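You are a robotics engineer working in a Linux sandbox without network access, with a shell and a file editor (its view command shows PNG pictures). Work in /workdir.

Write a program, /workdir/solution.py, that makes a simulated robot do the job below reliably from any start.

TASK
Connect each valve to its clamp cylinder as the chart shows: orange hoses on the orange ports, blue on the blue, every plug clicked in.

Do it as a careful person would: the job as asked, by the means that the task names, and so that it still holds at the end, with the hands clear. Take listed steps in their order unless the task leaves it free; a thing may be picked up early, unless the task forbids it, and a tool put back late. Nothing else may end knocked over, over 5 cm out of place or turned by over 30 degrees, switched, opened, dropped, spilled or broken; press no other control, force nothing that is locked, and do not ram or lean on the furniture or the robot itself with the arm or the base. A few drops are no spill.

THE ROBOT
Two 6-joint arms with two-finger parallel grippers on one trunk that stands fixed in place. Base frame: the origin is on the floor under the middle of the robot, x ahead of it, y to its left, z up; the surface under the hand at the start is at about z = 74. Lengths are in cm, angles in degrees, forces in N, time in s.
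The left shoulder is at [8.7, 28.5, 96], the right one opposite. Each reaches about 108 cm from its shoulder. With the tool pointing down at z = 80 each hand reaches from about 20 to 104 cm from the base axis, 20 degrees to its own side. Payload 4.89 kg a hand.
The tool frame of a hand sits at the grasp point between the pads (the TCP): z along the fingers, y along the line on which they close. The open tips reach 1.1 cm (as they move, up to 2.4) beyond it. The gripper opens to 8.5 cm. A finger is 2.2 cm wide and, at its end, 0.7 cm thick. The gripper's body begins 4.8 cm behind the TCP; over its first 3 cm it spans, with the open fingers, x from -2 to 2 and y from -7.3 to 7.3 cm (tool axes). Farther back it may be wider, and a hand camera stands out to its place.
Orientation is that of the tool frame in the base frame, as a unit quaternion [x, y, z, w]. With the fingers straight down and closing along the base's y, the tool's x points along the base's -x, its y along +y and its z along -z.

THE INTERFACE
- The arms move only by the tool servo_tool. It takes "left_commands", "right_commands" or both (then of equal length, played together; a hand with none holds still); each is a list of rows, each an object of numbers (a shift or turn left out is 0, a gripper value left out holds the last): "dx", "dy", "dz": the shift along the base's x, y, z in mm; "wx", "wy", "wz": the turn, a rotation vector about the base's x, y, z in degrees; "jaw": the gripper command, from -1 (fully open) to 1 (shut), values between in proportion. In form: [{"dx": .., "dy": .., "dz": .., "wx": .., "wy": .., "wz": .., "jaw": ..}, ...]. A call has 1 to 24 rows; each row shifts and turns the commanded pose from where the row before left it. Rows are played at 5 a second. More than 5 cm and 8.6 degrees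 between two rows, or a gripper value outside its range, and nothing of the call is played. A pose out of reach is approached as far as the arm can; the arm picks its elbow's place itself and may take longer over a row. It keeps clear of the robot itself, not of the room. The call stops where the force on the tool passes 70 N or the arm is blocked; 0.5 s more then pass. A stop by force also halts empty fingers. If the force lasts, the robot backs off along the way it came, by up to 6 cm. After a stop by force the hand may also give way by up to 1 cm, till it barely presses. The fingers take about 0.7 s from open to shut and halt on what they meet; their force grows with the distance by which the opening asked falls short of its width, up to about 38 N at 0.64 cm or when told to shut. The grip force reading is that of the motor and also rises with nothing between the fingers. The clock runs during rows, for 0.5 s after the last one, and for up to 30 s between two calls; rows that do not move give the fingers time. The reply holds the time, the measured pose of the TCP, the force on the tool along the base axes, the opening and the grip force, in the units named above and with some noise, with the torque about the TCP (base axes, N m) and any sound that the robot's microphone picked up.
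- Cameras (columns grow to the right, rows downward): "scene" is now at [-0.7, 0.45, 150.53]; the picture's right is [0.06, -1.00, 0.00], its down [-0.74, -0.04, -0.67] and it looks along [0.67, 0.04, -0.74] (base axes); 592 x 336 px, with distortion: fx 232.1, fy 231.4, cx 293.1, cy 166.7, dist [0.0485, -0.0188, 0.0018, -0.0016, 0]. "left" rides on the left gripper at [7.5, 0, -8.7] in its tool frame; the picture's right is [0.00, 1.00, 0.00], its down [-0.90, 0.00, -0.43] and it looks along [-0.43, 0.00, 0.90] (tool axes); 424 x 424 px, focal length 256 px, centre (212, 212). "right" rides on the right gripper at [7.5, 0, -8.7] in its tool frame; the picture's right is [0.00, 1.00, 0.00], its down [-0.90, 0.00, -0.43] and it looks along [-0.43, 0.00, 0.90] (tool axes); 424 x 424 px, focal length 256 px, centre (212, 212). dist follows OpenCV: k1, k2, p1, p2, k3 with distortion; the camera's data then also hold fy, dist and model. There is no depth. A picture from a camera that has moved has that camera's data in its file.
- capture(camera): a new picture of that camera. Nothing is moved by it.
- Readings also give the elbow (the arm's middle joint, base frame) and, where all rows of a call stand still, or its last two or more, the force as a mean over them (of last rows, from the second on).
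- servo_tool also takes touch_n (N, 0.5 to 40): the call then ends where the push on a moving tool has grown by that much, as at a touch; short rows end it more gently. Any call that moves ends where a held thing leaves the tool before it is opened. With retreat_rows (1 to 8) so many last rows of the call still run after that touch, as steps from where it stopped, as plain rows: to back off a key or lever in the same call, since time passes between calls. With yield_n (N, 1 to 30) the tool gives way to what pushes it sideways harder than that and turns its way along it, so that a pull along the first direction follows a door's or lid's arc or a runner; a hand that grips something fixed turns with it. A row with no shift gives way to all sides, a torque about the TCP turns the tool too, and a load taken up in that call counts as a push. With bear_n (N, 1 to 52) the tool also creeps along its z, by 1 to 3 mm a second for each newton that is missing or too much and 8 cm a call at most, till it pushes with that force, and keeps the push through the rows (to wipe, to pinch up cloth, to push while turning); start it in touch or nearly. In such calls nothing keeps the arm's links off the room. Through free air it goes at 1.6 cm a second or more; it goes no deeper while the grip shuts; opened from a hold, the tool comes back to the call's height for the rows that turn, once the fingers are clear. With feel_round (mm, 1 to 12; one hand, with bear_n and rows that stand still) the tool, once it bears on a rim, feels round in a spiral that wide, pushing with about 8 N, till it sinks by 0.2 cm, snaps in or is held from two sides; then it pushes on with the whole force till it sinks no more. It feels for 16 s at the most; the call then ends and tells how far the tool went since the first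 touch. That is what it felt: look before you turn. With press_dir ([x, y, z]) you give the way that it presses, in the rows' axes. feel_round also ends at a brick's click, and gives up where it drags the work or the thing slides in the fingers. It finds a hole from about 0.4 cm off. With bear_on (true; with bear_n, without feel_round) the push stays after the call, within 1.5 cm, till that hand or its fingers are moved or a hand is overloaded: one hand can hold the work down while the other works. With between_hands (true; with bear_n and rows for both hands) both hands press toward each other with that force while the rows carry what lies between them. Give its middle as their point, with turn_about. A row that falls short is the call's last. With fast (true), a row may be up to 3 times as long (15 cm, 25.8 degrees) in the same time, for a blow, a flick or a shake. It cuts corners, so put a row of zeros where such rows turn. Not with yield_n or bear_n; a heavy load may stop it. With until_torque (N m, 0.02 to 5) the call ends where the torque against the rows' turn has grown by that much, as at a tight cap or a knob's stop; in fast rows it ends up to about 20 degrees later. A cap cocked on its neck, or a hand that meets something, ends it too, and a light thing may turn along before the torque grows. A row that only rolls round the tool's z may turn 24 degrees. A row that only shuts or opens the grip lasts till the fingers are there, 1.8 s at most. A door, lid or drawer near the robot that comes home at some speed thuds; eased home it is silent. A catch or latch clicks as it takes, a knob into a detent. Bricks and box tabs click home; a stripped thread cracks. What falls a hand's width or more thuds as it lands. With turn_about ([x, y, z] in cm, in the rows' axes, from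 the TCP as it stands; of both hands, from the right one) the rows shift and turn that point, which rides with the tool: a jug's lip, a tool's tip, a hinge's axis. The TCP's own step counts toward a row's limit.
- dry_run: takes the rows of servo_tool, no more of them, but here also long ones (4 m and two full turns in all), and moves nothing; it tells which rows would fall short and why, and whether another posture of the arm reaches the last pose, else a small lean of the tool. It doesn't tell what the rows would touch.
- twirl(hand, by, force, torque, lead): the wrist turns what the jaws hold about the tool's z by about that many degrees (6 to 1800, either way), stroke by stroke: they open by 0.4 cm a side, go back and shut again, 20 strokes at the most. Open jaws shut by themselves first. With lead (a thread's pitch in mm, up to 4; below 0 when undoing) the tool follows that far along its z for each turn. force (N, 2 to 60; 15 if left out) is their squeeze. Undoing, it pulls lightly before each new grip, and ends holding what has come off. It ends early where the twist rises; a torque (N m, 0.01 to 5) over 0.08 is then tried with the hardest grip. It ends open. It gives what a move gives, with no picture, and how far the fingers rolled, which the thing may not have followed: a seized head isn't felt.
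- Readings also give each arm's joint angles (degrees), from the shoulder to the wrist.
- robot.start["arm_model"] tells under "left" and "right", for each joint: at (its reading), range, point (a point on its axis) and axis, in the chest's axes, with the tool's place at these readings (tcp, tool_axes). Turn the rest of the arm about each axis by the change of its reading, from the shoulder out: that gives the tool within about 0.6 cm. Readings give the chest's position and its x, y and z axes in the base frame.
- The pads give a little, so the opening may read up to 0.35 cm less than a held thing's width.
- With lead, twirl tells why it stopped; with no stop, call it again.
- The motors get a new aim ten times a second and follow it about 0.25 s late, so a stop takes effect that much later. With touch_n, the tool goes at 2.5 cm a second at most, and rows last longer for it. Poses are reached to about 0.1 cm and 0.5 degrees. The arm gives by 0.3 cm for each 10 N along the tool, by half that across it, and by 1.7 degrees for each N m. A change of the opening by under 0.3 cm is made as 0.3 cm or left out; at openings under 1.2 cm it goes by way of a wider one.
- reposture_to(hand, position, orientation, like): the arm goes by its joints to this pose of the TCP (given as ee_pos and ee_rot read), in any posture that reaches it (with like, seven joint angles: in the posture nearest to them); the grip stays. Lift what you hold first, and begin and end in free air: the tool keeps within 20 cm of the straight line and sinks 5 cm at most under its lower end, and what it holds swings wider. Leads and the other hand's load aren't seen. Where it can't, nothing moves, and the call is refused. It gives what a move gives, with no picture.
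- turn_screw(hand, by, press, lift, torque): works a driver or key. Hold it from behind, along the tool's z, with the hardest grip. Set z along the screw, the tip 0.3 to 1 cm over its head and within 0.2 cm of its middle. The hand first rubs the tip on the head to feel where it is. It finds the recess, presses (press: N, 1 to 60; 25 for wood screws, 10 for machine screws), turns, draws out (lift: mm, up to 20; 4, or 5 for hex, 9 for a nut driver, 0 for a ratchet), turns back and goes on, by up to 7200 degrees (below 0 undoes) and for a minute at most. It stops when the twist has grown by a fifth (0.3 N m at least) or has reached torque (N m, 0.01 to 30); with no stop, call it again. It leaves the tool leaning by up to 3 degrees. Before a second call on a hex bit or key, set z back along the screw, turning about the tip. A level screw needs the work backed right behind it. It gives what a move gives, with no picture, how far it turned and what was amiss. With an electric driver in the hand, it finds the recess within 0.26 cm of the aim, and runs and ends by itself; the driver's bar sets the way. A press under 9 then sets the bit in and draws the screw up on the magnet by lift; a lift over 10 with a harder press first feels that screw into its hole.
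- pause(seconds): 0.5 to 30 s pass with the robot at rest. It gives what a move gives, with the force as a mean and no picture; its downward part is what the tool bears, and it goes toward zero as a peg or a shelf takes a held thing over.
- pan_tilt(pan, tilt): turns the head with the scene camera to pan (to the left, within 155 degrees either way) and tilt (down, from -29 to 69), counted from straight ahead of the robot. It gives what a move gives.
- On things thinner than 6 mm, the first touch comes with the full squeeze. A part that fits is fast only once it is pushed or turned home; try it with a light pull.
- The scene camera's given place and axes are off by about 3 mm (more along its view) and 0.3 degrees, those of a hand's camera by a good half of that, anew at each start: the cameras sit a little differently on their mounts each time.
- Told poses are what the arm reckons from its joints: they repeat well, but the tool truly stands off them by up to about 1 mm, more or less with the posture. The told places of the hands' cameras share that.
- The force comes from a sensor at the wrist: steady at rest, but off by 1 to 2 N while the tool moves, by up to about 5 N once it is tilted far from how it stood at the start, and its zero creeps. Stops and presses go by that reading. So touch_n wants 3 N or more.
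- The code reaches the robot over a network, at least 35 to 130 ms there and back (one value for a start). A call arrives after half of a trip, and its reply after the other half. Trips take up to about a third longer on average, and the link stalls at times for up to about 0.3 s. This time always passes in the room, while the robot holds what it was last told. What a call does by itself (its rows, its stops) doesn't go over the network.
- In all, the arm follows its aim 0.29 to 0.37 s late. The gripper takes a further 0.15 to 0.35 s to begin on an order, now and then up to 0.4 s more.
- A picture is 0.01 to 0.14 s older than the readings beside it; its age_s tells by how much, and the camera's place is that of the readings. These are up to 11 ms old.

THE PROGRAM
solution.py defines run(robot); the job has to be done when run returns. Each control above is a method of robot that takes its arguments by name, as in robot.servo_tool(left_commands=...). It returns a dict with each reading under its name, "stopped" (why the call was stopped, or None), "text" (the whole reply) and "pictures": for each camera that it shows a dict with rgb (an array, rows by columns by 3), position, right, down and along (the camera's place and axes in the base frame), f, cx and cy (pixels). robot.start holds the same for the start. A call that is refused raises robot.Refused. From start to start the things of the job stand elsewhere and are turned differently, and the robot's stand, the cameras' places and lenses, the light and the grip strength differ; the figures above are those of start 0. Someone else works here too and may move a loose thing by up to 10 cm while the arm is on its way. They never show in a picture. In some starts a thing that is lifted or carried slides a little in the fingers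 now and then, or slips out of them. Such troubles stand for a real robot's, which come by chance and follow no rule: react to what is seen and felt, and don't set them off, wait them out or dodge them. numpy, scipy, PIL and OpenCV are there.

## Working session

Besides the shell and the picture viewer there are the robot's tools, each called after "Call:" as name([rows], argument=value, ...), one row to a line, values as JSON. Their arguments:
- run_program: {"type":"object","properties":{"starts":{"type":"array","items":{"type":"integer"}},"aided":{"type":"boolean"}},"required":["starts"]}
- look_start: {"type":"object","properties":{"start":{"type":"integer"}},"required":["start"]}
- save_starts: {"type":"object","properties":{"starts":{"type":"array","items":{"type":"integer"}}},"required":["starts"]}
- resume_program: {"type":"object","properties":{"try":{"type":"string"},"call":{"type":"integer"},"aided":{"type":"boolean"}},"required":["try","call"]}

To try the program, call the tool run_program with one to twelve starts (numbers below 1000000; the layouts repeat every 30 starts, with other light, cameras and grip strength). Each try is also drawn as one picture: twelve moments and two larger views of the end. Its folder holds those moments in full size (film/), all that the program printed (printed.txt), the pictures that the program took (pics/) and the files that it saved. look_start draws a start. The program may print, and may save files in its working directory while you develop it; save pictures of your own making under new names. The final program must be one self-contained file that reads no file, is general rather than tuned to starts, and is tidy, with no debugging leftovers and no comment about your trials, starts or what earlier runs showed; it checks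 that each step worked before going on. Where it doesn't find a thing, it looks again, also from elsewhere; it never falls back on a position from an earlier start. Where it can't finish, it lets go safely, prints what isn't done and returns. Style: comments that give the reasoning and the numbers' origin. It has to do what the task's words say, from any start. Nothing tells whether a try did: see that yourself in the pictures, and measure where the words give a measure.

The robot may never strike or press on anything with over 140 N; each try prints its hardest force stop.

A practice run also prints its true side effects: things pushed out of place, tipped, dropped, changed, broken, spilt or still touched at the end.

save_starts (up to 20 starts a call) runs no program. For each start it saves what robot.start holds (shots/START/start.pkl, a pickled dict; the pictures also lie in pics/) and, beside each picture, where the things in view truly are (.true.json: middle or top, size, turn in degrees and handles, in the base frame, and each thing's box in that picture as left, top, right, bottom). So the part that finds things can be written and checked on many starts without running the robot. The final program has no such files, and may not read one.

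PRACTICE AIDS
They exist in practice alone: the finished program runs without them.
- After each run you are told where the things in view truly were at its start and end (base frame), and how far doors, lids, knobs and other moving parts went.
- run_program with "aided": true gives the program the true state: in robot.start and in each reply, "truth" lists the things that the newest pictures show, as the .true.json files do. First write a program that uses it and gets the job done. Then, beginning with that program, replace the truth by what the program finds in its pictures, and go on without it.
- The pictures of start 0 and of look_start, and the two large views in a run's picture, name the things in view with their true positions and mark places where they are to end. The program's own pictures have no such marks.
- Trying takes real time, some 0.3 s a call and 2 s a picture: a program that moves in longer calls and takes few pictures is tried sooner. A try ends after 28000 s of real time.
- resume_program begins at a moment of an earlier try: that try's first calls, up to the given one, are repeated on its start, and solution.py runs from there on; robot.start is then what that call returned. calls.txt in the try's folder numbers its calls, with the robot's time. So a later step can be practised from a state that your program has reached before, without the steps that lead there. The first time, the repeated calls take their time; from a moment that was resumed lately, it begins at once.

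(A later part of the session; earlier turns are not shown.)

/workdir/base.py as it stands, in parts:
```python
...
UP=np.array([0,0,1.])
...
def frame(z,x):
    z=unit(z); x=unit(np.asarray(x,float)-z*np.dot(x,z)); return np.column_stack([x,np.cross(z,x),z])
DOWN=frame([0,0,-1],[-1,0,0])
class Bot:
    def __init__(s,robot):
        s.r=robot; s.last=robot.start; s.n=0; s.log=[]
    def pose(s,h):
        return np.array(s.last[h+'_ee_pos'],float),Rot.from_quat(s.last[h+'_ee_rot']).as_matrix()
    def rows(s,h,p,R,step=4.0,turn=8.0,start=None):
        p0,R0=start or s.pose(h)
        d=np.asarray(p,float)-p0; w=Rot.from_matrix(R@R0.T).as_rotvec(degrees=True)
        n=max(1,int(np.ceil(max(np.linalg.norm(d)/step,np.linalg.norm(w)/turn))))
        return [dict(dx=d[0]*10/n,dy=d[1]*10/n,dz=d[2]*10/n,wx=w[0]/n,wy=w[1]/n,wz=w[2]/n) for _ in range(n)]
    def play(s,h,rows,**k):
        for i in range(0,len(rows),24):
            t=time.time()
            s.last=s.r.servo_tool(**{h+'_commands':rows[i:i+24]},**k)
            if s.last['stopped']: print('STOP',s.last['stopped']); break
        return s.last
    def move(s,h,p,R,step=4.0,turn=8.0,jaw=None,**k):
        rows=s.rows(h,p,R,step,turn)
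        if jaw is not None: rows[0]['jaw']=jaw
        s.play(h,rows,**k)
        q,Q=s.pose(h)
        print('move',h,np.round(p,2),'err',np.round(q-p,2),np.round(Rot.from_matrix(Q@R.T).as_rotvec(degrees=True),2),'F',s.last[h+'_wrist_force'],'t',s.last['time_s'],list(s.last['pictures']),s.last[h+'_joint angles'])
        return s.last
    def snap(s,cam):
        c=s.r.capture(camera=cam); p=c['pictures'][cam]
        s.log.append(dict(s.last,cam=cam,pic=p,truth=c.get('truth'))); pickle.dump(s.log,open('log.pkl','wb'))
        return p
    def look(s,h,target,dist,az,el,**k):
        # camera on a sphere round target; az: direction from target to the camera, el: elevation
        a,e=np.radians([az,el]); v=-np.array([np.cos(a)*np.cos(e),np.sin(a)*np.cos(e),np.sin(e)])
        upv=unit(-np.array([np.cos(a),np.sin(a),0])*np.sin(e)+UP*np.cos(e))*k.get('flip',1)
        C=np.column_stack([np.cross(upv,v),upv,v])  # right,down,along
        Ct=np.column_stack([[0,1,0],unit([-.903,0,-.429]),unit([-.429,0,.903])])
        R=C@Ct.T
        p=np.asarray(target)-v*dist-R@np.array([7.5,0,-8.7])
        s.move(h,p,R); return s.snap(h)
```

View /workdir/runs/004_start0/film.png

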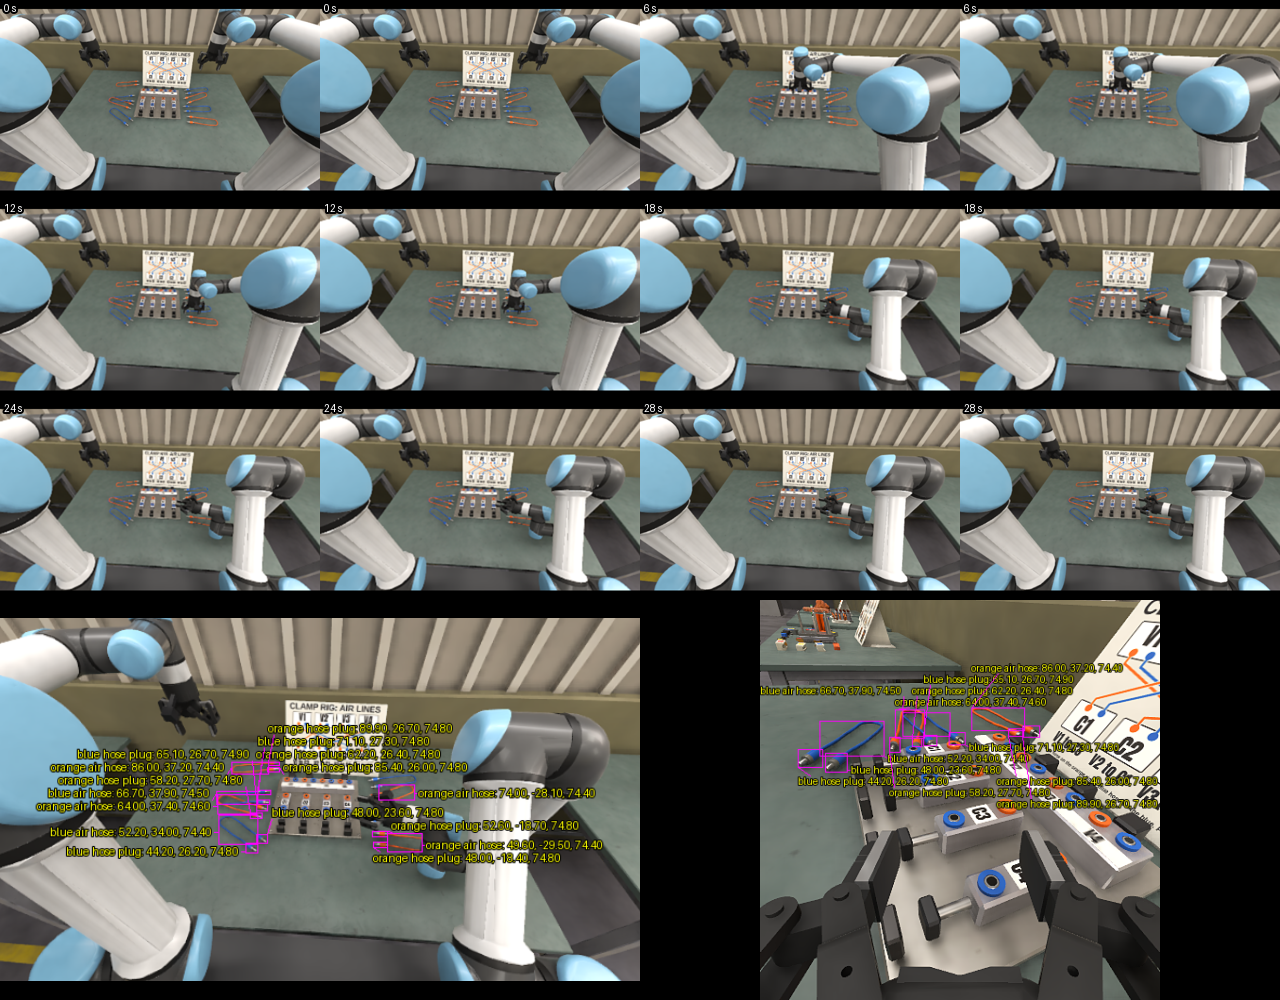

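```bash
cd /workdir; cat > mont.py <<'E'
import cv2,numpy as np,sys,glob,os
# mont.py out cols scale files...
out,cols,sc=sys.argv[1],int(sys.argv[2]),float(sys.argv[3])
ims=[]
for f in sys.argv[4:]:
    im=cv2.imread(f); im=cv2.resize(im,None,fx=sc,fy=sc,interpolation=cv2.INTER_CUBIC if sc>=1 else cv2.INTER_AREA)
    cv2.putText(im,os.path.basename(f)[:-4],(4,16),0,.55,(0,255,255),2); ims.append(im)
H=max(i.shape[0] for i in ims); W=max(i.shape[1] for i in ims)
ims=[cv2.copyMakeBorder(i,0,H-i.shape[0],0,W-i.shape[1],0) for i in ims]
while len(ims)%cols: ims.append(ims[0]*0)
cv2.imwrite(out,np.vstack([np.hstack(ims[r:r+cols]) for r in range(0,len(ims),cols)]))
E
P=runs/004_start0/pics; python3 mont.py v/a.png 3 1.4 $P/002_right.png $P/005_right.png $P/007_right.png $P/009_right.png $P/011_right.png $P/014_right.png $P/016_right.png $P/019_right.png $P/024_right.png; ls $P; python3 -c "
import pickle
L=pickle.load(open('runs/004_start0/log.pkl','rb'))
for l in L: print(l['pic']['position'],l['pic']['along'],l['pic']['age_s'],set(t['name'] for t in l['truth']))"
```

```text
000_left.json
000_left.png
000_right.json
000_right.png
000_scene.json
000_scene.png
002_right.json
002_right.png
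005_right.json
005_right.png
007_right.json
007_right.png
009_right.json
009_right.png
011_right.json
011_right.png
014_right.json
014_right.png
016_right.json
016_right.png
019_right.json
019_right.png
022_right.json
022_right.png
024_right.json
024_right.png
[ 61.52   2.88 108.12] [ 1.740e-02 -9.000e-04 -9.998e-01] 0.044 {'blue hose plug', 'orange air hose', 'orange hose plug', 'blue air hose'}
[ 51.45   3.22 100.65] [ 0.4212 -0.0047 -0.9069] 0.028 {'blue hose plug', 'orange air hose', 'orange hose plug', 'blue air hose'}
[62.19  2.89 95.  ] [ 3.399e-01  7.000e-04 -9.405e-01] 0.044 {'blue hose plug', 'orange air hose', 'orange hose plug', 'blue air hose'}
[54.98 -2.   95.76] [ 0.1818  0.0014 -0.9834] 0.03 {'blue hose plug', 'orange air hose', 'orange hose plug', 'blue air hose'}
[ 54.15  -2.05 100.7 ] [ 1.725e-01 -1.000e-04 -9.850e-01] 0.03 {'blue hose plug', 'orange air hose', 'orange hose plug', 'blue air hose'}
[ 47.31 -18.92  90.52] [ 0.1704 -0.005  -0.9854] 0.048 {'blue hose plug', 'orange air hose', 'orange hose plug', 'blue air hose'}
[ 45.56 -18.99  99.51] [ 0.1766 -0.0056 -0.9843] 0.024 {'blue hose plug', 'orange air hose', 'orange hose plug', 'blue air hose'}
[ 50.97 -15.75  94.15] [ 0.3587  0.6953 -0.6228] 0.047 {'blue hose plug', 'orange air hose', 'orange hose plug', 'blue air hose'}
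[ 50.99 -15.76  96.11] [ 0.3592  0.6957 -0.6222] 0.038 {'blue hose plug', 'orange air hose', 'orange hose plug', 'blue air hose'}
[ 50.99 -15.77  96.11] [ 0.3592  0.6957 -0.6222] 0.044 {'blue hose plug', 'orange air hose', 'orange hose plug', 'blue air hose'}
```

View /workdir/v/a.png

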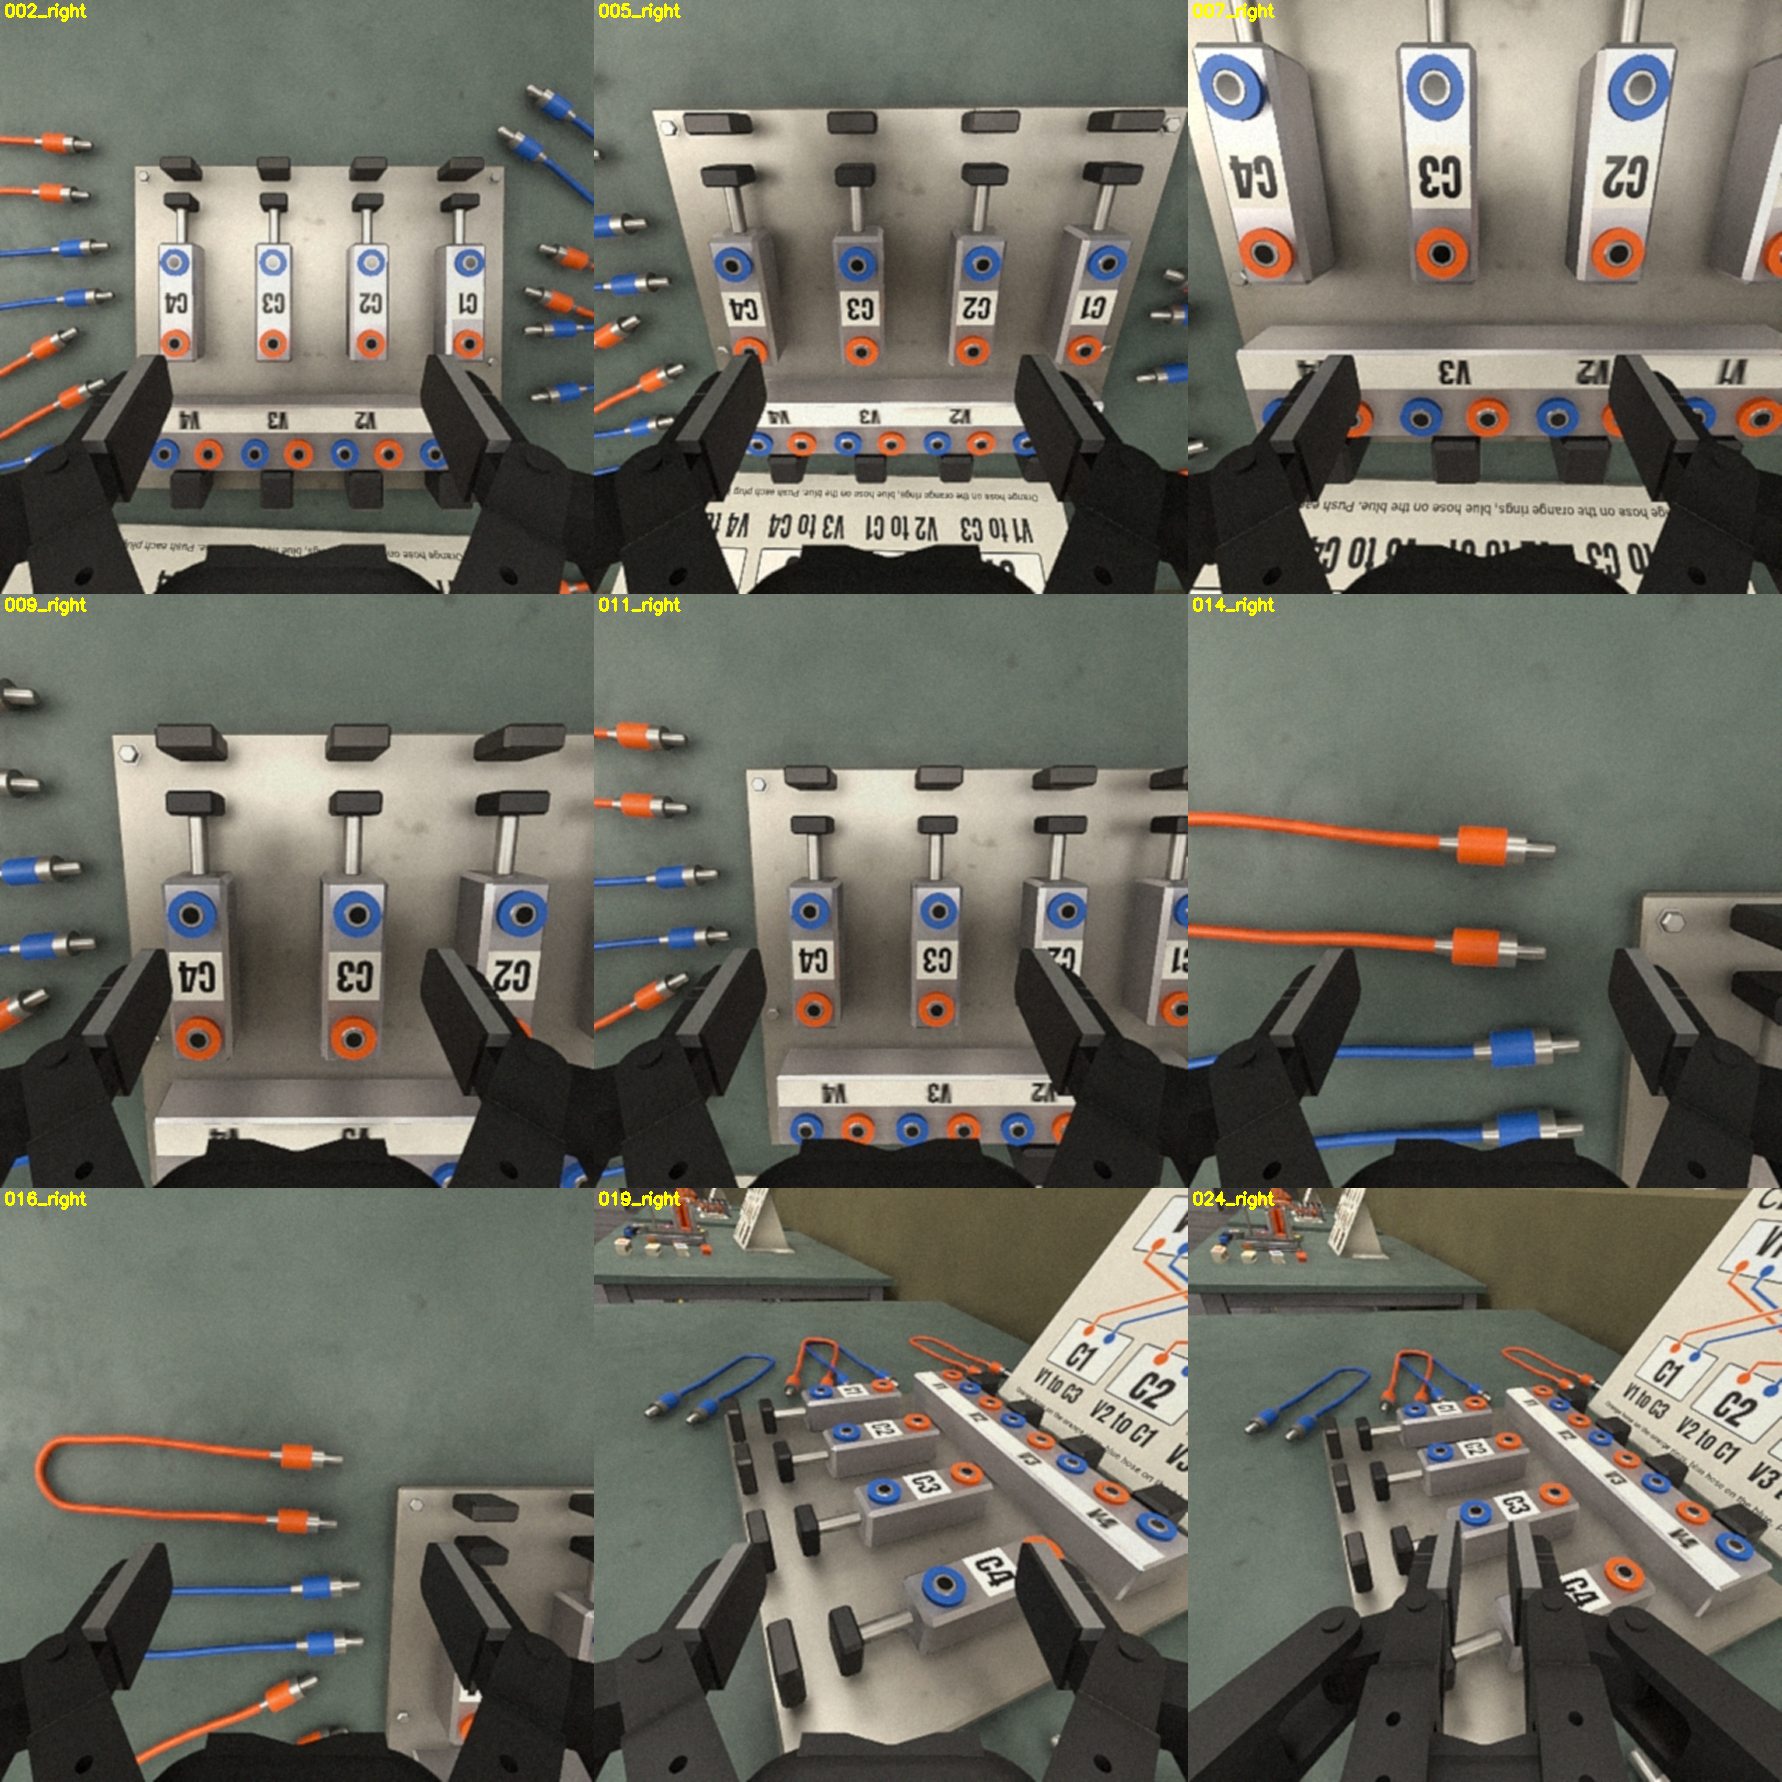

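```bash
cd /workdir; cat > geo.py <<'E'
import numpy as np,cv2,pickle
def axes(p): return np.array([p['right'],p['down'],p['along']],float)
def project(p,X):
    c=(np.asarray(X,float)-p['position'])@axes(p).T
    x=c[...,0]/c[...,2]; y=c[...,1]/c[...,2]
    if 'dist' in p:
        k1,k2,p1,p2,k3=p['dist']; r2=x*x+y*y; g=1+k1*r2+k2*r2**2+k3*r2**3
        x,y=x*g+2*p1*x*y+p2*(r2+2*x*x),y*g+p1*(r2+2*y*y)+2*p2*x*y
    return np.stack([x*p['f']+p['cx'],y*p.get('fy',p['f'])+p['cy']],-1)
def ray(p,uv):
    uv=np.asarray(uv,float)
    if 'dist' in p:
        K=np.array([[p['f'],0,p['cx']],[0,p['fy'],p['cy']],[0,0,1]])
        xy=cv2.undistortPoints(uv.reshape(-1,1,2),K,np.array(p['dist'],float)).reshape(uv.shape)
    else: xy=(uv-[p['cx'],p['cy']])/p['f']
    d=np.concatenate([xy,np.ones(xy.shape[:-1]+(1,))],-1)@axes(p)
    return d/np.linalg.norm(d,axis=-1,keepdims=True)
def onz(p,uv,z):
    d=ray(p,uv); return p['position']+d*((z-p['position'][2])/d[...,2])[...,None]
def tri(obs):
    A=np.zeros((3,3));b=np.zeros(3)
    for p,uv in obs:
        d=ray(p,uv);M=np.eye(3)-np.outer(d,d);A+=M;b+=M@p['position']
    X=np.linalg.solve(A,b); return X,[np.round(project(p,X)-uv,2) for p,uv in obs]
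def ortho(p,c,z,half,res):
    n=int(2*half/res); g=(np.arange(n)-(n-1)/2)*res
    X=np.stack(np.broadcast_arrays(c[0]-g[:,None],c[1]-g[None,:],z),-1)
    uv=project(p,X).astype(np.float32)
    return cv2.remap(p['rgb'],uv[...,0],uv[...,1],cv2.INTER_CUBIC)
E
cat > m1.py <<'E'
from geo import *
L=pickle.load(open('runs/004_start0/log.pkl','rb'))
P=[l['pic'] for l in L]
from collections import defaultdict
cl=[]
for i in [0,1,2,3,4,8]:
    p=P[i]; im=cv2.GaussianBlur(p['rgb'].astype(np.float32),(0,0),.7); R,G,B=im.transpose(2,0,1)
    for name,m in (('o',(R-B)>70),('b',(B-R)>45)):
        cs,h=cv2.findContours(m.astype(np.uint8),cv2.RETR_CCOMP,cv2.CHAIN_APPROX_NONE)
        for c,hh in zip(cs,h[0]):
            if hh[3]>=0 and len(c)>12:
                mm=cv2.moments(c); uv=np.array([mm['m10'],mm['m01']])/mm['m00']
                X=onz(p,uv,78.3); e=cv2.fitEllipse(cs[hh[3]])
                for k in cl:
                    if k[0]==name and np.linalg.norm(k[1]-X)<1.5: k[2].append((p,uv)); k[3].append((max(e[1])+1)*((X-p['position'])@p['along'])/p['f']); break
                else: cl.append([name,X,[(p,uv)],[]])
for k in sorted(cl,key=lambda k:(round(k[1][0]/3),k[1][1])):
    if len(k[2])>1: X,r=tri(k[2]); print(k[0],X.round(2),np.round(k[3],2),r)
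im=ortho(P[5],[50.3,-18.6],74.8,4,0.01)[:,:,::-1].copy()
for i in range(9): cv2.line(im,(i*100,380),(i*100,420),(0,255,255),1); cv2.line(im,(0,i*100),(20,i*100),(0,255,255),1)
cv2.imwrite('v/a.png',np.hstack([im,ortho(P[0],[63,3],78.3,20,0.05)[:,:,::-1]]))
E
python3 m1.py
```

```text
b [59.22 -7.11 79.06] [2.56 2.97 2.49 2.46] [array([0.34, 0.15]), array([-0.44,  0.17]), array([ 0.48, -0.33]), array([-0.39, -0.08]), array([-0.01, -0.  ])]
b [59.19  0.91 78.98] [2.46 2.74 2.44 2.4  2.55] [array([0.5 , 0.04]), array([-0.29, -0.43]), array([ 0.04, -0.66]), array([-0.28, -0.54]), array([ 0.21, -0.4 ]), array([ 1.39, -0.26])]
b [59.18  8.95 78.96] [2.52 2.83 2.6  2.53 2.47] [array([0.41, 0.08]), array([-0.06, -0.44]), array([-0.46, -0.62]), array([-0.11, -0.69]), array([ 0.35, -0.39]), array([ 1.2 , -0.17])]
b [59.11 16.95 78.94] [2.71 2.57] [array([ 0.47, -0.54]), array([-0.09, -1.  ]), array([ 1.03, -0.09])]
o [65.81 -7.1  79.01] [2.76 2.54 2.54 2.8 ] [array([ 0.4 , -0.13]), array([ 0.51, -0.88]), array([-0.19, -0.49]), array([ 0.02, -0.21]), array([ 1.57, -0.4 ])]
o [65.79  0.92 78.99] [2.56 2.55 2.55 2.56 2.61] [array([ 0.48, -0.05]), array([-0.09, -0.26]), array([ 0.08, -0.99]), array([-0.07, -0.33]), array([ 0.05, -0.19]), array([ 1.28, -0.3 ])]
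o [65.77  8.96 78.98] [2.62 2.64 2.57] [array([ 0.43, -0.19]), array([ 0.04, -0.28]), array([ 0.12, -1.12]), array([ 0.99, -0.06])]
o [65.76 16.93 79.  ] [2.74] [array([ 0.3 , -0.06]), array([-0.31, -0.  ])]
b [74.88 -7.98 78.95] [2.94] [array([ 0.63, -0.61]), array([ 1.04, -0.04])]
o [74.86 -4.38 79.03] [2.59 2.59 2.85] [array([ 0.56, -0.37]), array([-0.11, -0.21]), array([ 0.1, -0.4]), array([ 1.08, -0.3 ])]
b [74.9  -0.58 78.98] [2.41 2.43 2.42 2.61] [array([ 0.29, -0.08]), array([-0.07,  0.02]), array([ 0.04, -1.  ]), array([ 0.27, -0.17]), array([ 0.91, -0.26])]
o [74.85  3.04 79.04] [2.58 2.52 2.69] [array([ 0.45, -0.25]), array([-0.04, -0.03]), array([ 0.14, -1.14]), array([ 0.98, -0.3 ])]
b [74.82  6.81 79.03] [2.39 2.42 2.46 2.5 ] [array([ 0.52, -0.29]), array([-0.15,  0.05]), array([-0.08, -1.18]), array([ 0.27, -0.15]), array([ 1.01, -0.24])]
o [74.9  10.42 78.94] [2.58] [array([ 0.27, -0.01]), array([-0.24, -0.02])]
```

View /workdir/v/a.png

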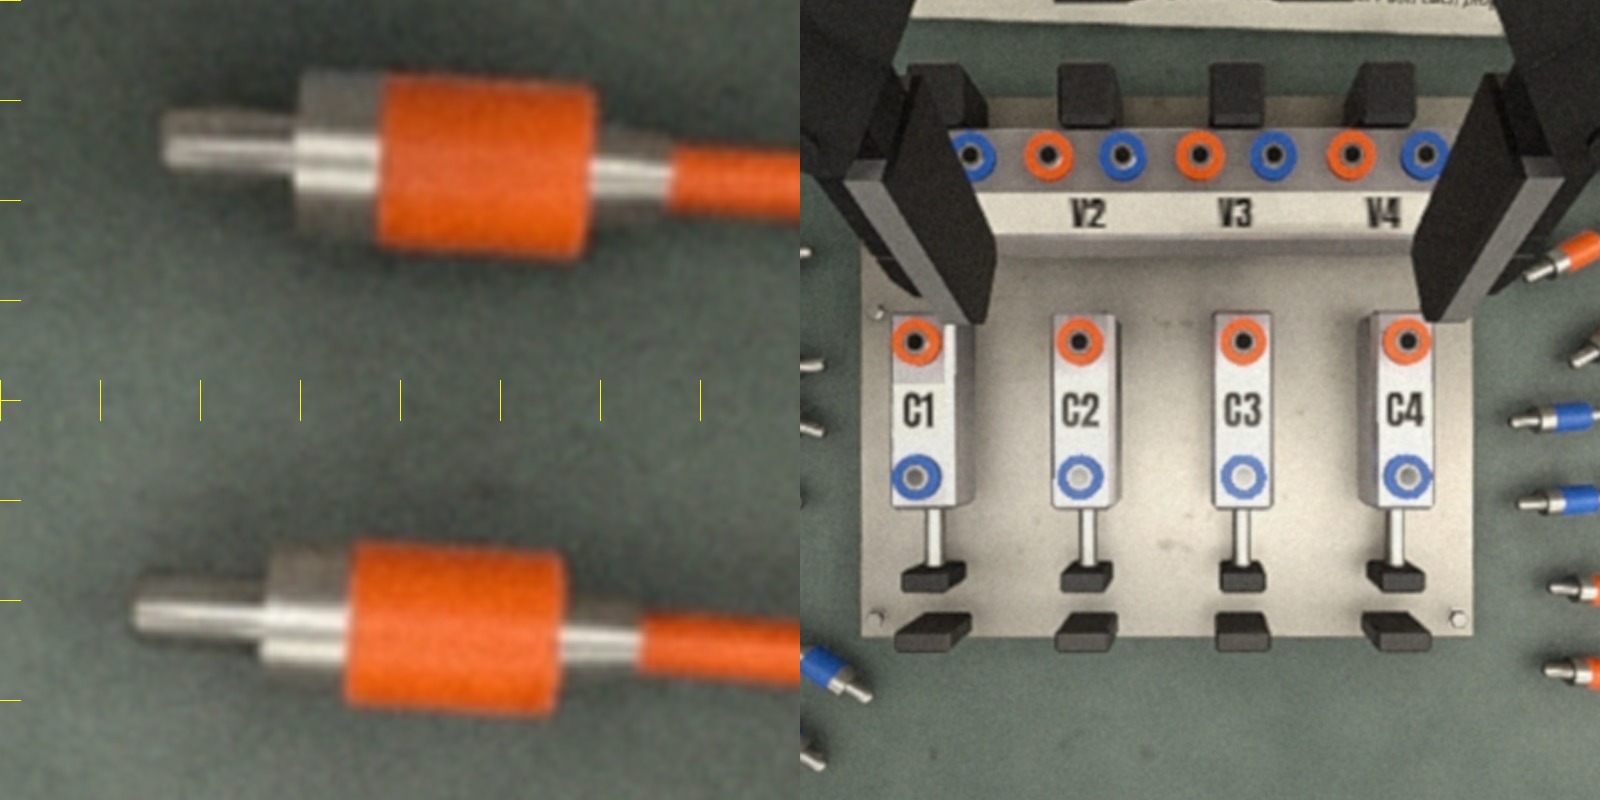

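```bash
cd /workdir; python3 - <<'E'
s=open('base.py').read()
i=s.index('class Bot')
s=s[:i]+'''class Bot:
    def __init__(s,robot):
        s.r=robot; s.last=robot.start; s.n=0; s.log=[]
        if 'left_ee_pos' not in s.last: s.last=robot.pause(seconds=.5)
        s.cmd={h:s.pose(h) for h in('left','right')}
    def pose(s,h):
        return np.array(s.last[h+'_ee_pos'],float),Rot.from_quat(s.last[h+'_ee_rot']).as_matrix()
    def rows(s,h,p,R,step=4.0,turn=8.0,start=None):
        p0,R0=start or s.cmd[h]
        d=np.asarray(p,float)-p0; w=Rot.from_matrix(R@R0.T).as_rotvec(degrees=True)
        n=max(1,int(np.ceil(max(np.linalg.norm(d)/step,np.linalg.norm(w)/turn))))
        return [dict(dx=d[0]*10/n,dy=d[1]*10/n,dz=d[2]*10/n,wx=w[0]/n,wy=w[1]/n,wz=w[2]/n) for _ in range(n)]
    def play(s,h,rows,**k):
        for i in range(0,len(rows),24):
            s.last=s.r.servo_tool(**{h+'_commands':rows[i:i+24]},**k)
            p,R=s.cmd[h]
            for r in rows[i:i+24]:
                p=p+np.array([r.get(a,0) for a in('dx','dy','dz')])/10; R=Rot.from_rotvec([r.get(a,0) for a in('wx','wy','wz')],degrees=True).as_matrix()@R
            s.cmd[h]=(p,R)
            if s.last['stopped'] or 'bear_n' in k:
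                s.cmd[h]=s.pose(h)
            if s.last['stopped']: print('STOP',s.last['stopped']); break
        return s.last
    def rep(s,h,tag=''):
        q,Q=s.pose(h); p,R=s.cmd[h]
        extra={k:v for k,v in s.last.items() if k not in s.r.start and k not in('truth',) and not k.startswith('left' if h=='right' else 'right') and 'allow' not in k}
        print(tag,h,np.round(q,2),'err',np.round(q-p,2),np.round(Rot.from_matrix(Q@R.T).as_rotvec(degrees=True),2),'F',s.last[h+'_wrist_force'],'gap',s.last[h+'_finger_gap'],s.last[h+'_grip_force'],'t',s.last['time_s'],s.last[h+'_joint angles'],extra)
    def move(s,h,p,R,step=4.0,turn=8.0,jaw=None,**k):
        rows=s.rows(h,p,R,step,turn)
        if jaw is not None: rows[0]['jaw']=jaw
        s.play(h,rows,**k); s.rep(h,'move')
        return s.last
    def jaw(s,h,gap):
        s.play(h,[dict(jaw=float(np.clip(1-gap/4.26,-1,1)))]); s.rep(h,'jaw')
'''+s[s.index('    def snap'):]
s+='''
def grasp_pose(c,az,phi=32):
    # c: sleeve centre
    a=np.array([np.cos(np.radians(az)),np.sin(np.radians(az)),0]); f=np.radians(phi)
    R=frame(np.cos(f)*a-np.sin(f)*UP,UP)
    h=2.35*np.sin(f)+1.1*np.cos(f)+.1-.8
    p=np.asarray(c)-1.25*a+h*UP
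    return p,R,R.T@(np.asarray(c)+3.2*a-p),R.T@a
def upright(tip_t,a_t,tip,az):
    # az: side to which the hand leans
    u=np.array([np.cos(np.radians(az)),np.sin(np.radians(az)),0])
    R=frame(-UP,u)@frame(a_t,[1,0,0]).T
    return np.asarray(tip)-R@tip_t,R
'''
open('base.py','w').write(s)
E
cat > e2.py <<'E'
def run(robot):
    b=Bot(robot); h='right'
    b.look('left',[62,-8,80],42,100,50,flip=-1) if 0 else None
    az=86; a=np.array([np.cos(np.radians(az)),np.sin(np.radians(az)),0])
    p,R,tip_t,a_t=grasp_pose(np.array([52.58,-18.7,74.8])-0.68*a,az)
    b.move(h,p+[0,0,10],R,jaw=0.25)
    b.snap(h)
    b.move(h,p+[0,0,2],R)
    b.snap(h)
    b.move(h,p,R,step=.5)
    b.snap(h)
    b.jaw(h,0)
    b.snap(h)
    b.move(h,p+[0,0,8],R)
    b.snap(h);b.snap('scene')
    q,Q=upright(tip_t,a_t,[60,-14,83],120)
    b.move(h,q,Q)
    b.snap(h);b.snap('scene')
    q,Q=upright(tip_t,a_t,[65.81,-7.1,80],150)
    b.move(h,q+[0,0,2],Q)
    b.snap(h)
    b.move(h,q,Q)
    b.snap(h);b.snap('scene')
    for i in range(14):
        b.move(h,q-[0,0,.8+.15*i],Q)
        if b.last[h+'_wrist_force'][2]>30 or i%4==0: b.snap(h)
        if b.last[h+'_wrist_force'][2]>30: break
E
cat base.py e2.py > solution.py
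```

```text
(no output)
```

Call:
run_program(starts=[0])

```text
start 0: the program ran to its end; ended at 29 s after 37 calls; force stops 0; side effects: orange hose b is still touched; picture: runs/005_start0/film.png
truly, at the start (base frame, cm): orange air hose middle [49.6, -29.5, 74.4]; orange hose plug middle [48.0, -18.4, 74.8], turned -4.0 degrees; orange hose plug middle [52.6, -18.7, 74.8], turned -4.0 degrees; blue air hose middle [52.2, 34.0, 74.4]; blue hose plug middle [44.2, 26.2, 74.8], turned 146.0 degrees; blue hose plug middle [48.0, 23.6, 74.8], turned 146.0 degrees; orange air hose middle [64.0, 37.4, 74.6]; orange hose plug middle [58.2, 27.7, 74.8], turned 160.0 degrees; orange hose plug middle [62.2, 26.4, 74.8], turned 159.0 degrees; blue air hose middle [60.8, -27.7, 74.4]; blue hose plug middle [57.6, -17.0, 74.8], turned 5.0 degrees; blue hose plug middle [62.1, -16.6, 74.8], turned 5.0 degrees; orange air hose middle [74.0, -28.1, 74.4]; orange hose plug middle [66.4, -19.7, 74.8], turned 30.0 degrees; orange hose plug middle [71.1, -17.2, 74.8], turned 27.0 degrees; blue air hose middle [66.7, 37.9, 74.5]
truly, at the end (base frame, cm): orange air hose middle [64.0, -12.4, 89.1]; orange hose plug middle [63.8, -13.7, 76.5], turned 62.0 degrees; orange hose plug middle [65.8, -7.0, 80.6], turned 59.0 degrees; blue air hose middle [52.2, 34.0, 74.4]; blue hose plug middle [44.2, 26.2, 74.8], turned 146.0 degrees; blue hose plug middle [48.0, 23.6, 74.8], turned 146.0 degrees; orange air hose middle [64.0, 37.4, 74.6]; orange hose plug middle [58.2, 27.7, 74.8], turned 160.0 degrees; orange hose plug middle [62.2, 26.4, 74.8], turned 159.0 degrees; blue air hose middle [60.8, -27.7, 74.4]; blue hose plug middle [57.6, -17.0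, 74.8], turned 4.0 degrees; blue hose plug middle [62.1, -16.6, 74.8], turned 5.0 degrees; orange air hose middle [74.0, -28.1, 74.4]; orange hose plug middle [66.4, -19.7, 74.8], turned 30.0 degrees; orange hose plug middle [71.1, -17.2, 74.8], turned 27.0 degrees; blue air hose middle [66.7, 37.9, 74.5]
] F [-1.1, -1.5, 0.9] gap 1.6 38.0 t 14.6 [29.4, 34.7, 0.0, 99.2, 151.7, 117.2, 55.2] {}
move right [64.58 -6.28 84.32] err [ 0.05  0.08 -0.13] [ 0.15 -0.14 -0.1 ] F [-1.5, -1.4, 0.8] gap 1.6 37.3 t 15.5 [29.4, 36.6, 0.0, 99.7, 154.1, 117.2, 55.2] {}
move right [64.56 -6.31 83.52] err [ 0.03  0.05 -0.13] [ 0.15 -0.14 -0.1 ] F [-1.2, -1.4, 1.3] gap 1.6 37.6 t 16.6 [29.4, 37.4, 0.0, 99.8, 155.1, 117.2, 55.3] {}
move right [64.56 -6.32 83.41] err [ 0.03  0.04 -0.09] [ 0.13 -0.25 -0.09] F [-1.0, -1.2, 1.0] gap 1.6 37.4 t 17.6 [29.4, 37.5, 0.0, 99.9, 155.2, 117.2, 55.3] {}
move right [64.58 -6.29 83.22] err [ 0.05  0.07 -0.13] [ 0.13 -0.25 -0.09] F [-1.3, -1.3, 0.9] gap 1.6 37.6 t 18.5 [29.4, 37.7, 0.0, 99.9, 155.4, 117.2, 55.3] {}
move right [64.59 -6.3  83.14] err [ 0.06  0.06 -0.06] [ 0.05 -0.23 -0.22] F [-0.3, -2.3, 2.2] gap 1.6 37.7 t 19.4 [29.4, 37.8, 0.0, 99.9, 155.6, 117.3, 55.2] {}
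move right [64.58 -6.32 83.06] err [0.05 0.04 0.01] [ 0.09 -0.39 -0.11] F [-1.0, -2.4, 3.9] gap 1.6 37.7 t 20.3 [29.4, 37.9, 0.0, 99.9, 155.8, 117.3, 55.2] {}
move right [64.58 -6.32 83.01] err [0.05 0.04 0.11] [ 0.09 -0.39 -0.11] F [-1.3, -2.5, 5.5] gap 1.6 37.7 t 21.3 [29.4, 38.0, 0.0, 99.9, 155.9, 117.4, 55.3] {}
move right [64.58 -6.31 82.93] err [0.05 0.05 0.18] [ 0.06 -0.49 -0.1 ] F [-1.8, -2.6, 7.3] gap 1.6 36.9 t 22.2 [29.5, 38.1, 0.0, 99.9, 156.0, 117.4, 55.3] {}
move right [64.57 -6.29 82.85] err [0.04 0.07 0.25] [-0.07 -0.57 -0.12] F [-2.1, -2.5, 8.9] gap 1.6 37.7 t 23.1 [29.5, 38.2, 0.0, 100.0, 156.1, 117.5, 55.3] {}
move right [64.55 -6.3  82.62] err [0.02 0.06 0.17] [-0.05 -0.47 -0.13] F [-1.1, -2.3, 6.1] gap 1.6 38.0 t 24.1 [29.5, 38.4, 0.0, 100.0, 156.4, 117.4, 55.3] {}
move right [64.55 -6.3  82.58] err [0.02 0.06 0.28] [-0.07 -0.57 -0.12] F [-2.0, -2.8, 8.9] gap 1.6 37.8 t 25.0 [29.5, 38.5, 0.0, 100.0, 156.5, 117.5, 55.3] {}
move right [64.56 -6.31 82.54] err [0.03 0.05 0.39] [-0.07 -0.57 -0.12] F [-2.4, -3.0, 11.0] gap 1.6 37.3 t 26.2 [29.5, 38.6, 0.0, 100.0, 156.6, 117.6, 55.3] {}
move right [64.56 -6.31 82.5 ] err [0.03 0.05 0.5 ] [-0.05 -0.61 -0.26] F [-2.9, -3.3, 13.0] gap 1.6 37.5 t 27.1 [29.6, 38.6, 0.0, 100.0, 156.7, 117.7, 55.4] {}
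move right [64.55 -6.28 82.44] err [0.02 0.08 0.59] [-0.08 -0.72 -0.25] F [-3.4, -3.6, 15.4] gap 1.6 37.8 t 28.0 [29.6, 38.7, 0.0, 100.1, 156.8, 117.7, 55.4] {}
move right [64.55 -6.28 82.4 ] err [0.02 0.08 0.7 ] [-0.22 -0.79 -0.27] F [-3.3, -4.3, 17.2] gap 1.6 37.7 t 29.0 [29.6, 38.8, 0.0, 100.1, 157.0, 117.8, 55.4] {}
```

```bash
cd /workdir; R=runs/005_start0; head -12 $R/printed.txt; P=$R/pics; ls $P/*right.png; python3 mont.py v/a.png 4 1 $(ls $P/*right.png | tail -n +2); cat > crop.py <<'E'
import cv2,numpy as np,sys,os
# crop.py out cols scale x0 y0 x1 y1 files
out,cols,sc=sys.argv[1],int(sys.argv[2]),float(sys.argv[3]); x0,y0,x1,y1=map(int,sys.argv[4:8])
ims=[]
for f in sys.argv[8:]:
    im=cv2.resize(cv2.imread(f)[y0:y1,x0:x1],None,fx=sc,fy=sc,interpolation=cv2.INTER_CUBIC)
    cv2.putText(im,os.path.basename(f)[:-4],(4,16),0,.55,(0,255,255),2); ims.append(im)
while len(ims)%cols: ims.append(ims[0]*0)
cv2.imwrite(out,np.vstack([np.hstack(ims[r:r+cols]) for r in range(0,len(ims),cols)]))
E
python3 crop.py v/b.png 3 3 230 80 430 240 $(ls $P/*scene.png | tail -n +2)
```

```text
move right [ 52.46 -20.57  86.21] err [ 0.01  0.06 -0.07] [-0.01 -0.04 -0.1 ] F [0.0, 0.6, 0.1] gap 3.2 0.1 t 3.5 [-16.1, 19.1, 0.0, 131.0, 131.7, 34.0, 68.2] {}
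move right [ 52.43 -20.54  78.21] err [-0.02  0.09 -0.07] [ 0.06  0.03 -0.06] F [-0.2, 0.4, 0.3] gap 3.2 0.1 t 4.9 [-16.1, 32.3, 0.0, 131.8, 145.6, 34.0, 68.0] {}
move right [ 52.46 -20.56  76.2 ] err [ 0.01  0.07 -0.08] [-0.01 -0.04 -0.1 ] F [-0.4, -0.1, 0.0] gap 3.2 0.0 t 6.7 [-16.1, 35.9, 0.0, 131.5, 149.1, 34.0, 68.1] {}
jaw right [ 52.44 -20.56  76.24] err [-0.01  0.07 -0.04] [-0.12 -0.01  0.01] F [-0.4, 0.2, 1.7] gap 1.6 37.3 t 8.3 [-16.1, 35.8, 0.0, 131.5, 149.0, 34.0, 68.1] {'right_mean force': [-0.45, 0.13, 1.15]}
move right [ 52.42 -20.59  84.26] err [-0.03  0.04 -0.02] [-0.12 -0.01  0.01] F [-0.3, 0.2, -0.2] gap 1.6 37.5 t 9.7 [-16.1, 22.1, 0.0, 131.5, 135.2, 34.0, 68.1] {}
move right [ 59.29 -12.65  87.35] err [ 0.03  0.07 -0.1 ] [-0.07  0.11 -0.11] F [-0.5, -1.8, 0.5] gap 1.6 37.7 t 12.9 [28.3, 29.1, 0.0, 101.2, 131.2, 122.0, 88.3] {}
move right [64.59 -6.27 86.38] err [ 0.06  0.09 -0.07] [ 0.13 -0.25 -0.09] F [-1.1, -1.5, 0.9] gap 1.6 38.0 t 14.6 [29.4, 34.7, 0.0, 99.2, 151.7, 117.2, 55.2] {}
move right [64.58 -6.28 84.32] err [ 0.05  0.08 -0.13] [ 0.15 -0.14 -0.1 ] F [-1.5, -1.4, 0.8] gap 1.6 37.3 t 15.5 [29.4, 36.6, 0.0, 99.7, 154.1, 117.2, 55.2] {}
move right [64.56 -6.31 83.52] err [ 0.03  0.05 -0.13] [ 0.15 -0.14 -0.1 ] F [-1.2, -1.4, 1.3] gap 1.6 37.6 t 16.6 [29.4, 37.4, 0.0, 99.8, 155.1, 117.2, 55.3] {}
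move right [64.56 -6.32 83.41] err [ 0.03  0.04 -0.09] [ 0.13 -0.25 -0.09] F [-1.0, -1.2, 1.0] gap 1.6 37.4 t 17.6 [29.4, 37.5, 0.0, 99.9, 155.2, 117.2, 55.3] {}
move right [64.58 -6.29 83.22] err [ 0.05  0.07 -0.13] [ 0.13 -0.25 -0.09] F [-1.3, -1.3, 0.9] gap 1.6 37.6 t 18.5 [29.4, 37.7, 0.0, 99.9, 155.4, 117.2, 55.3] {}
move right [64.59 -6.3  83.14] err [ 0.06  0.06 -0.06] [ 0.05 -0.23 -0.22] F [-0.3, -2.3, 2.2] gap 1.6 37.7 t 19.4 [29.4, 37.8, 0.0, 99.9, 155.6, 117.3, 55.2] {}
runs/005_start0/pics/000_right.png
runs/005_start0/pics/002_right.png
runs/005_start0/pics/004_right.png
runs/005_start0/pics/007_right.png
runs/005_start0/pics/009_right.png
runs/005_start0/pics/011_right.png
runs/005_start0/pics/014_right.png
runs/005_start0/pics/017_right.png
runs/005_start0/pics/019_right.png
runs/005_start0/pics/022_right.png
runs/005_start0/pics/027_right.png
runs/005_start0/pics/033_right.png
runs/005_start0/pics/039_right.png
```

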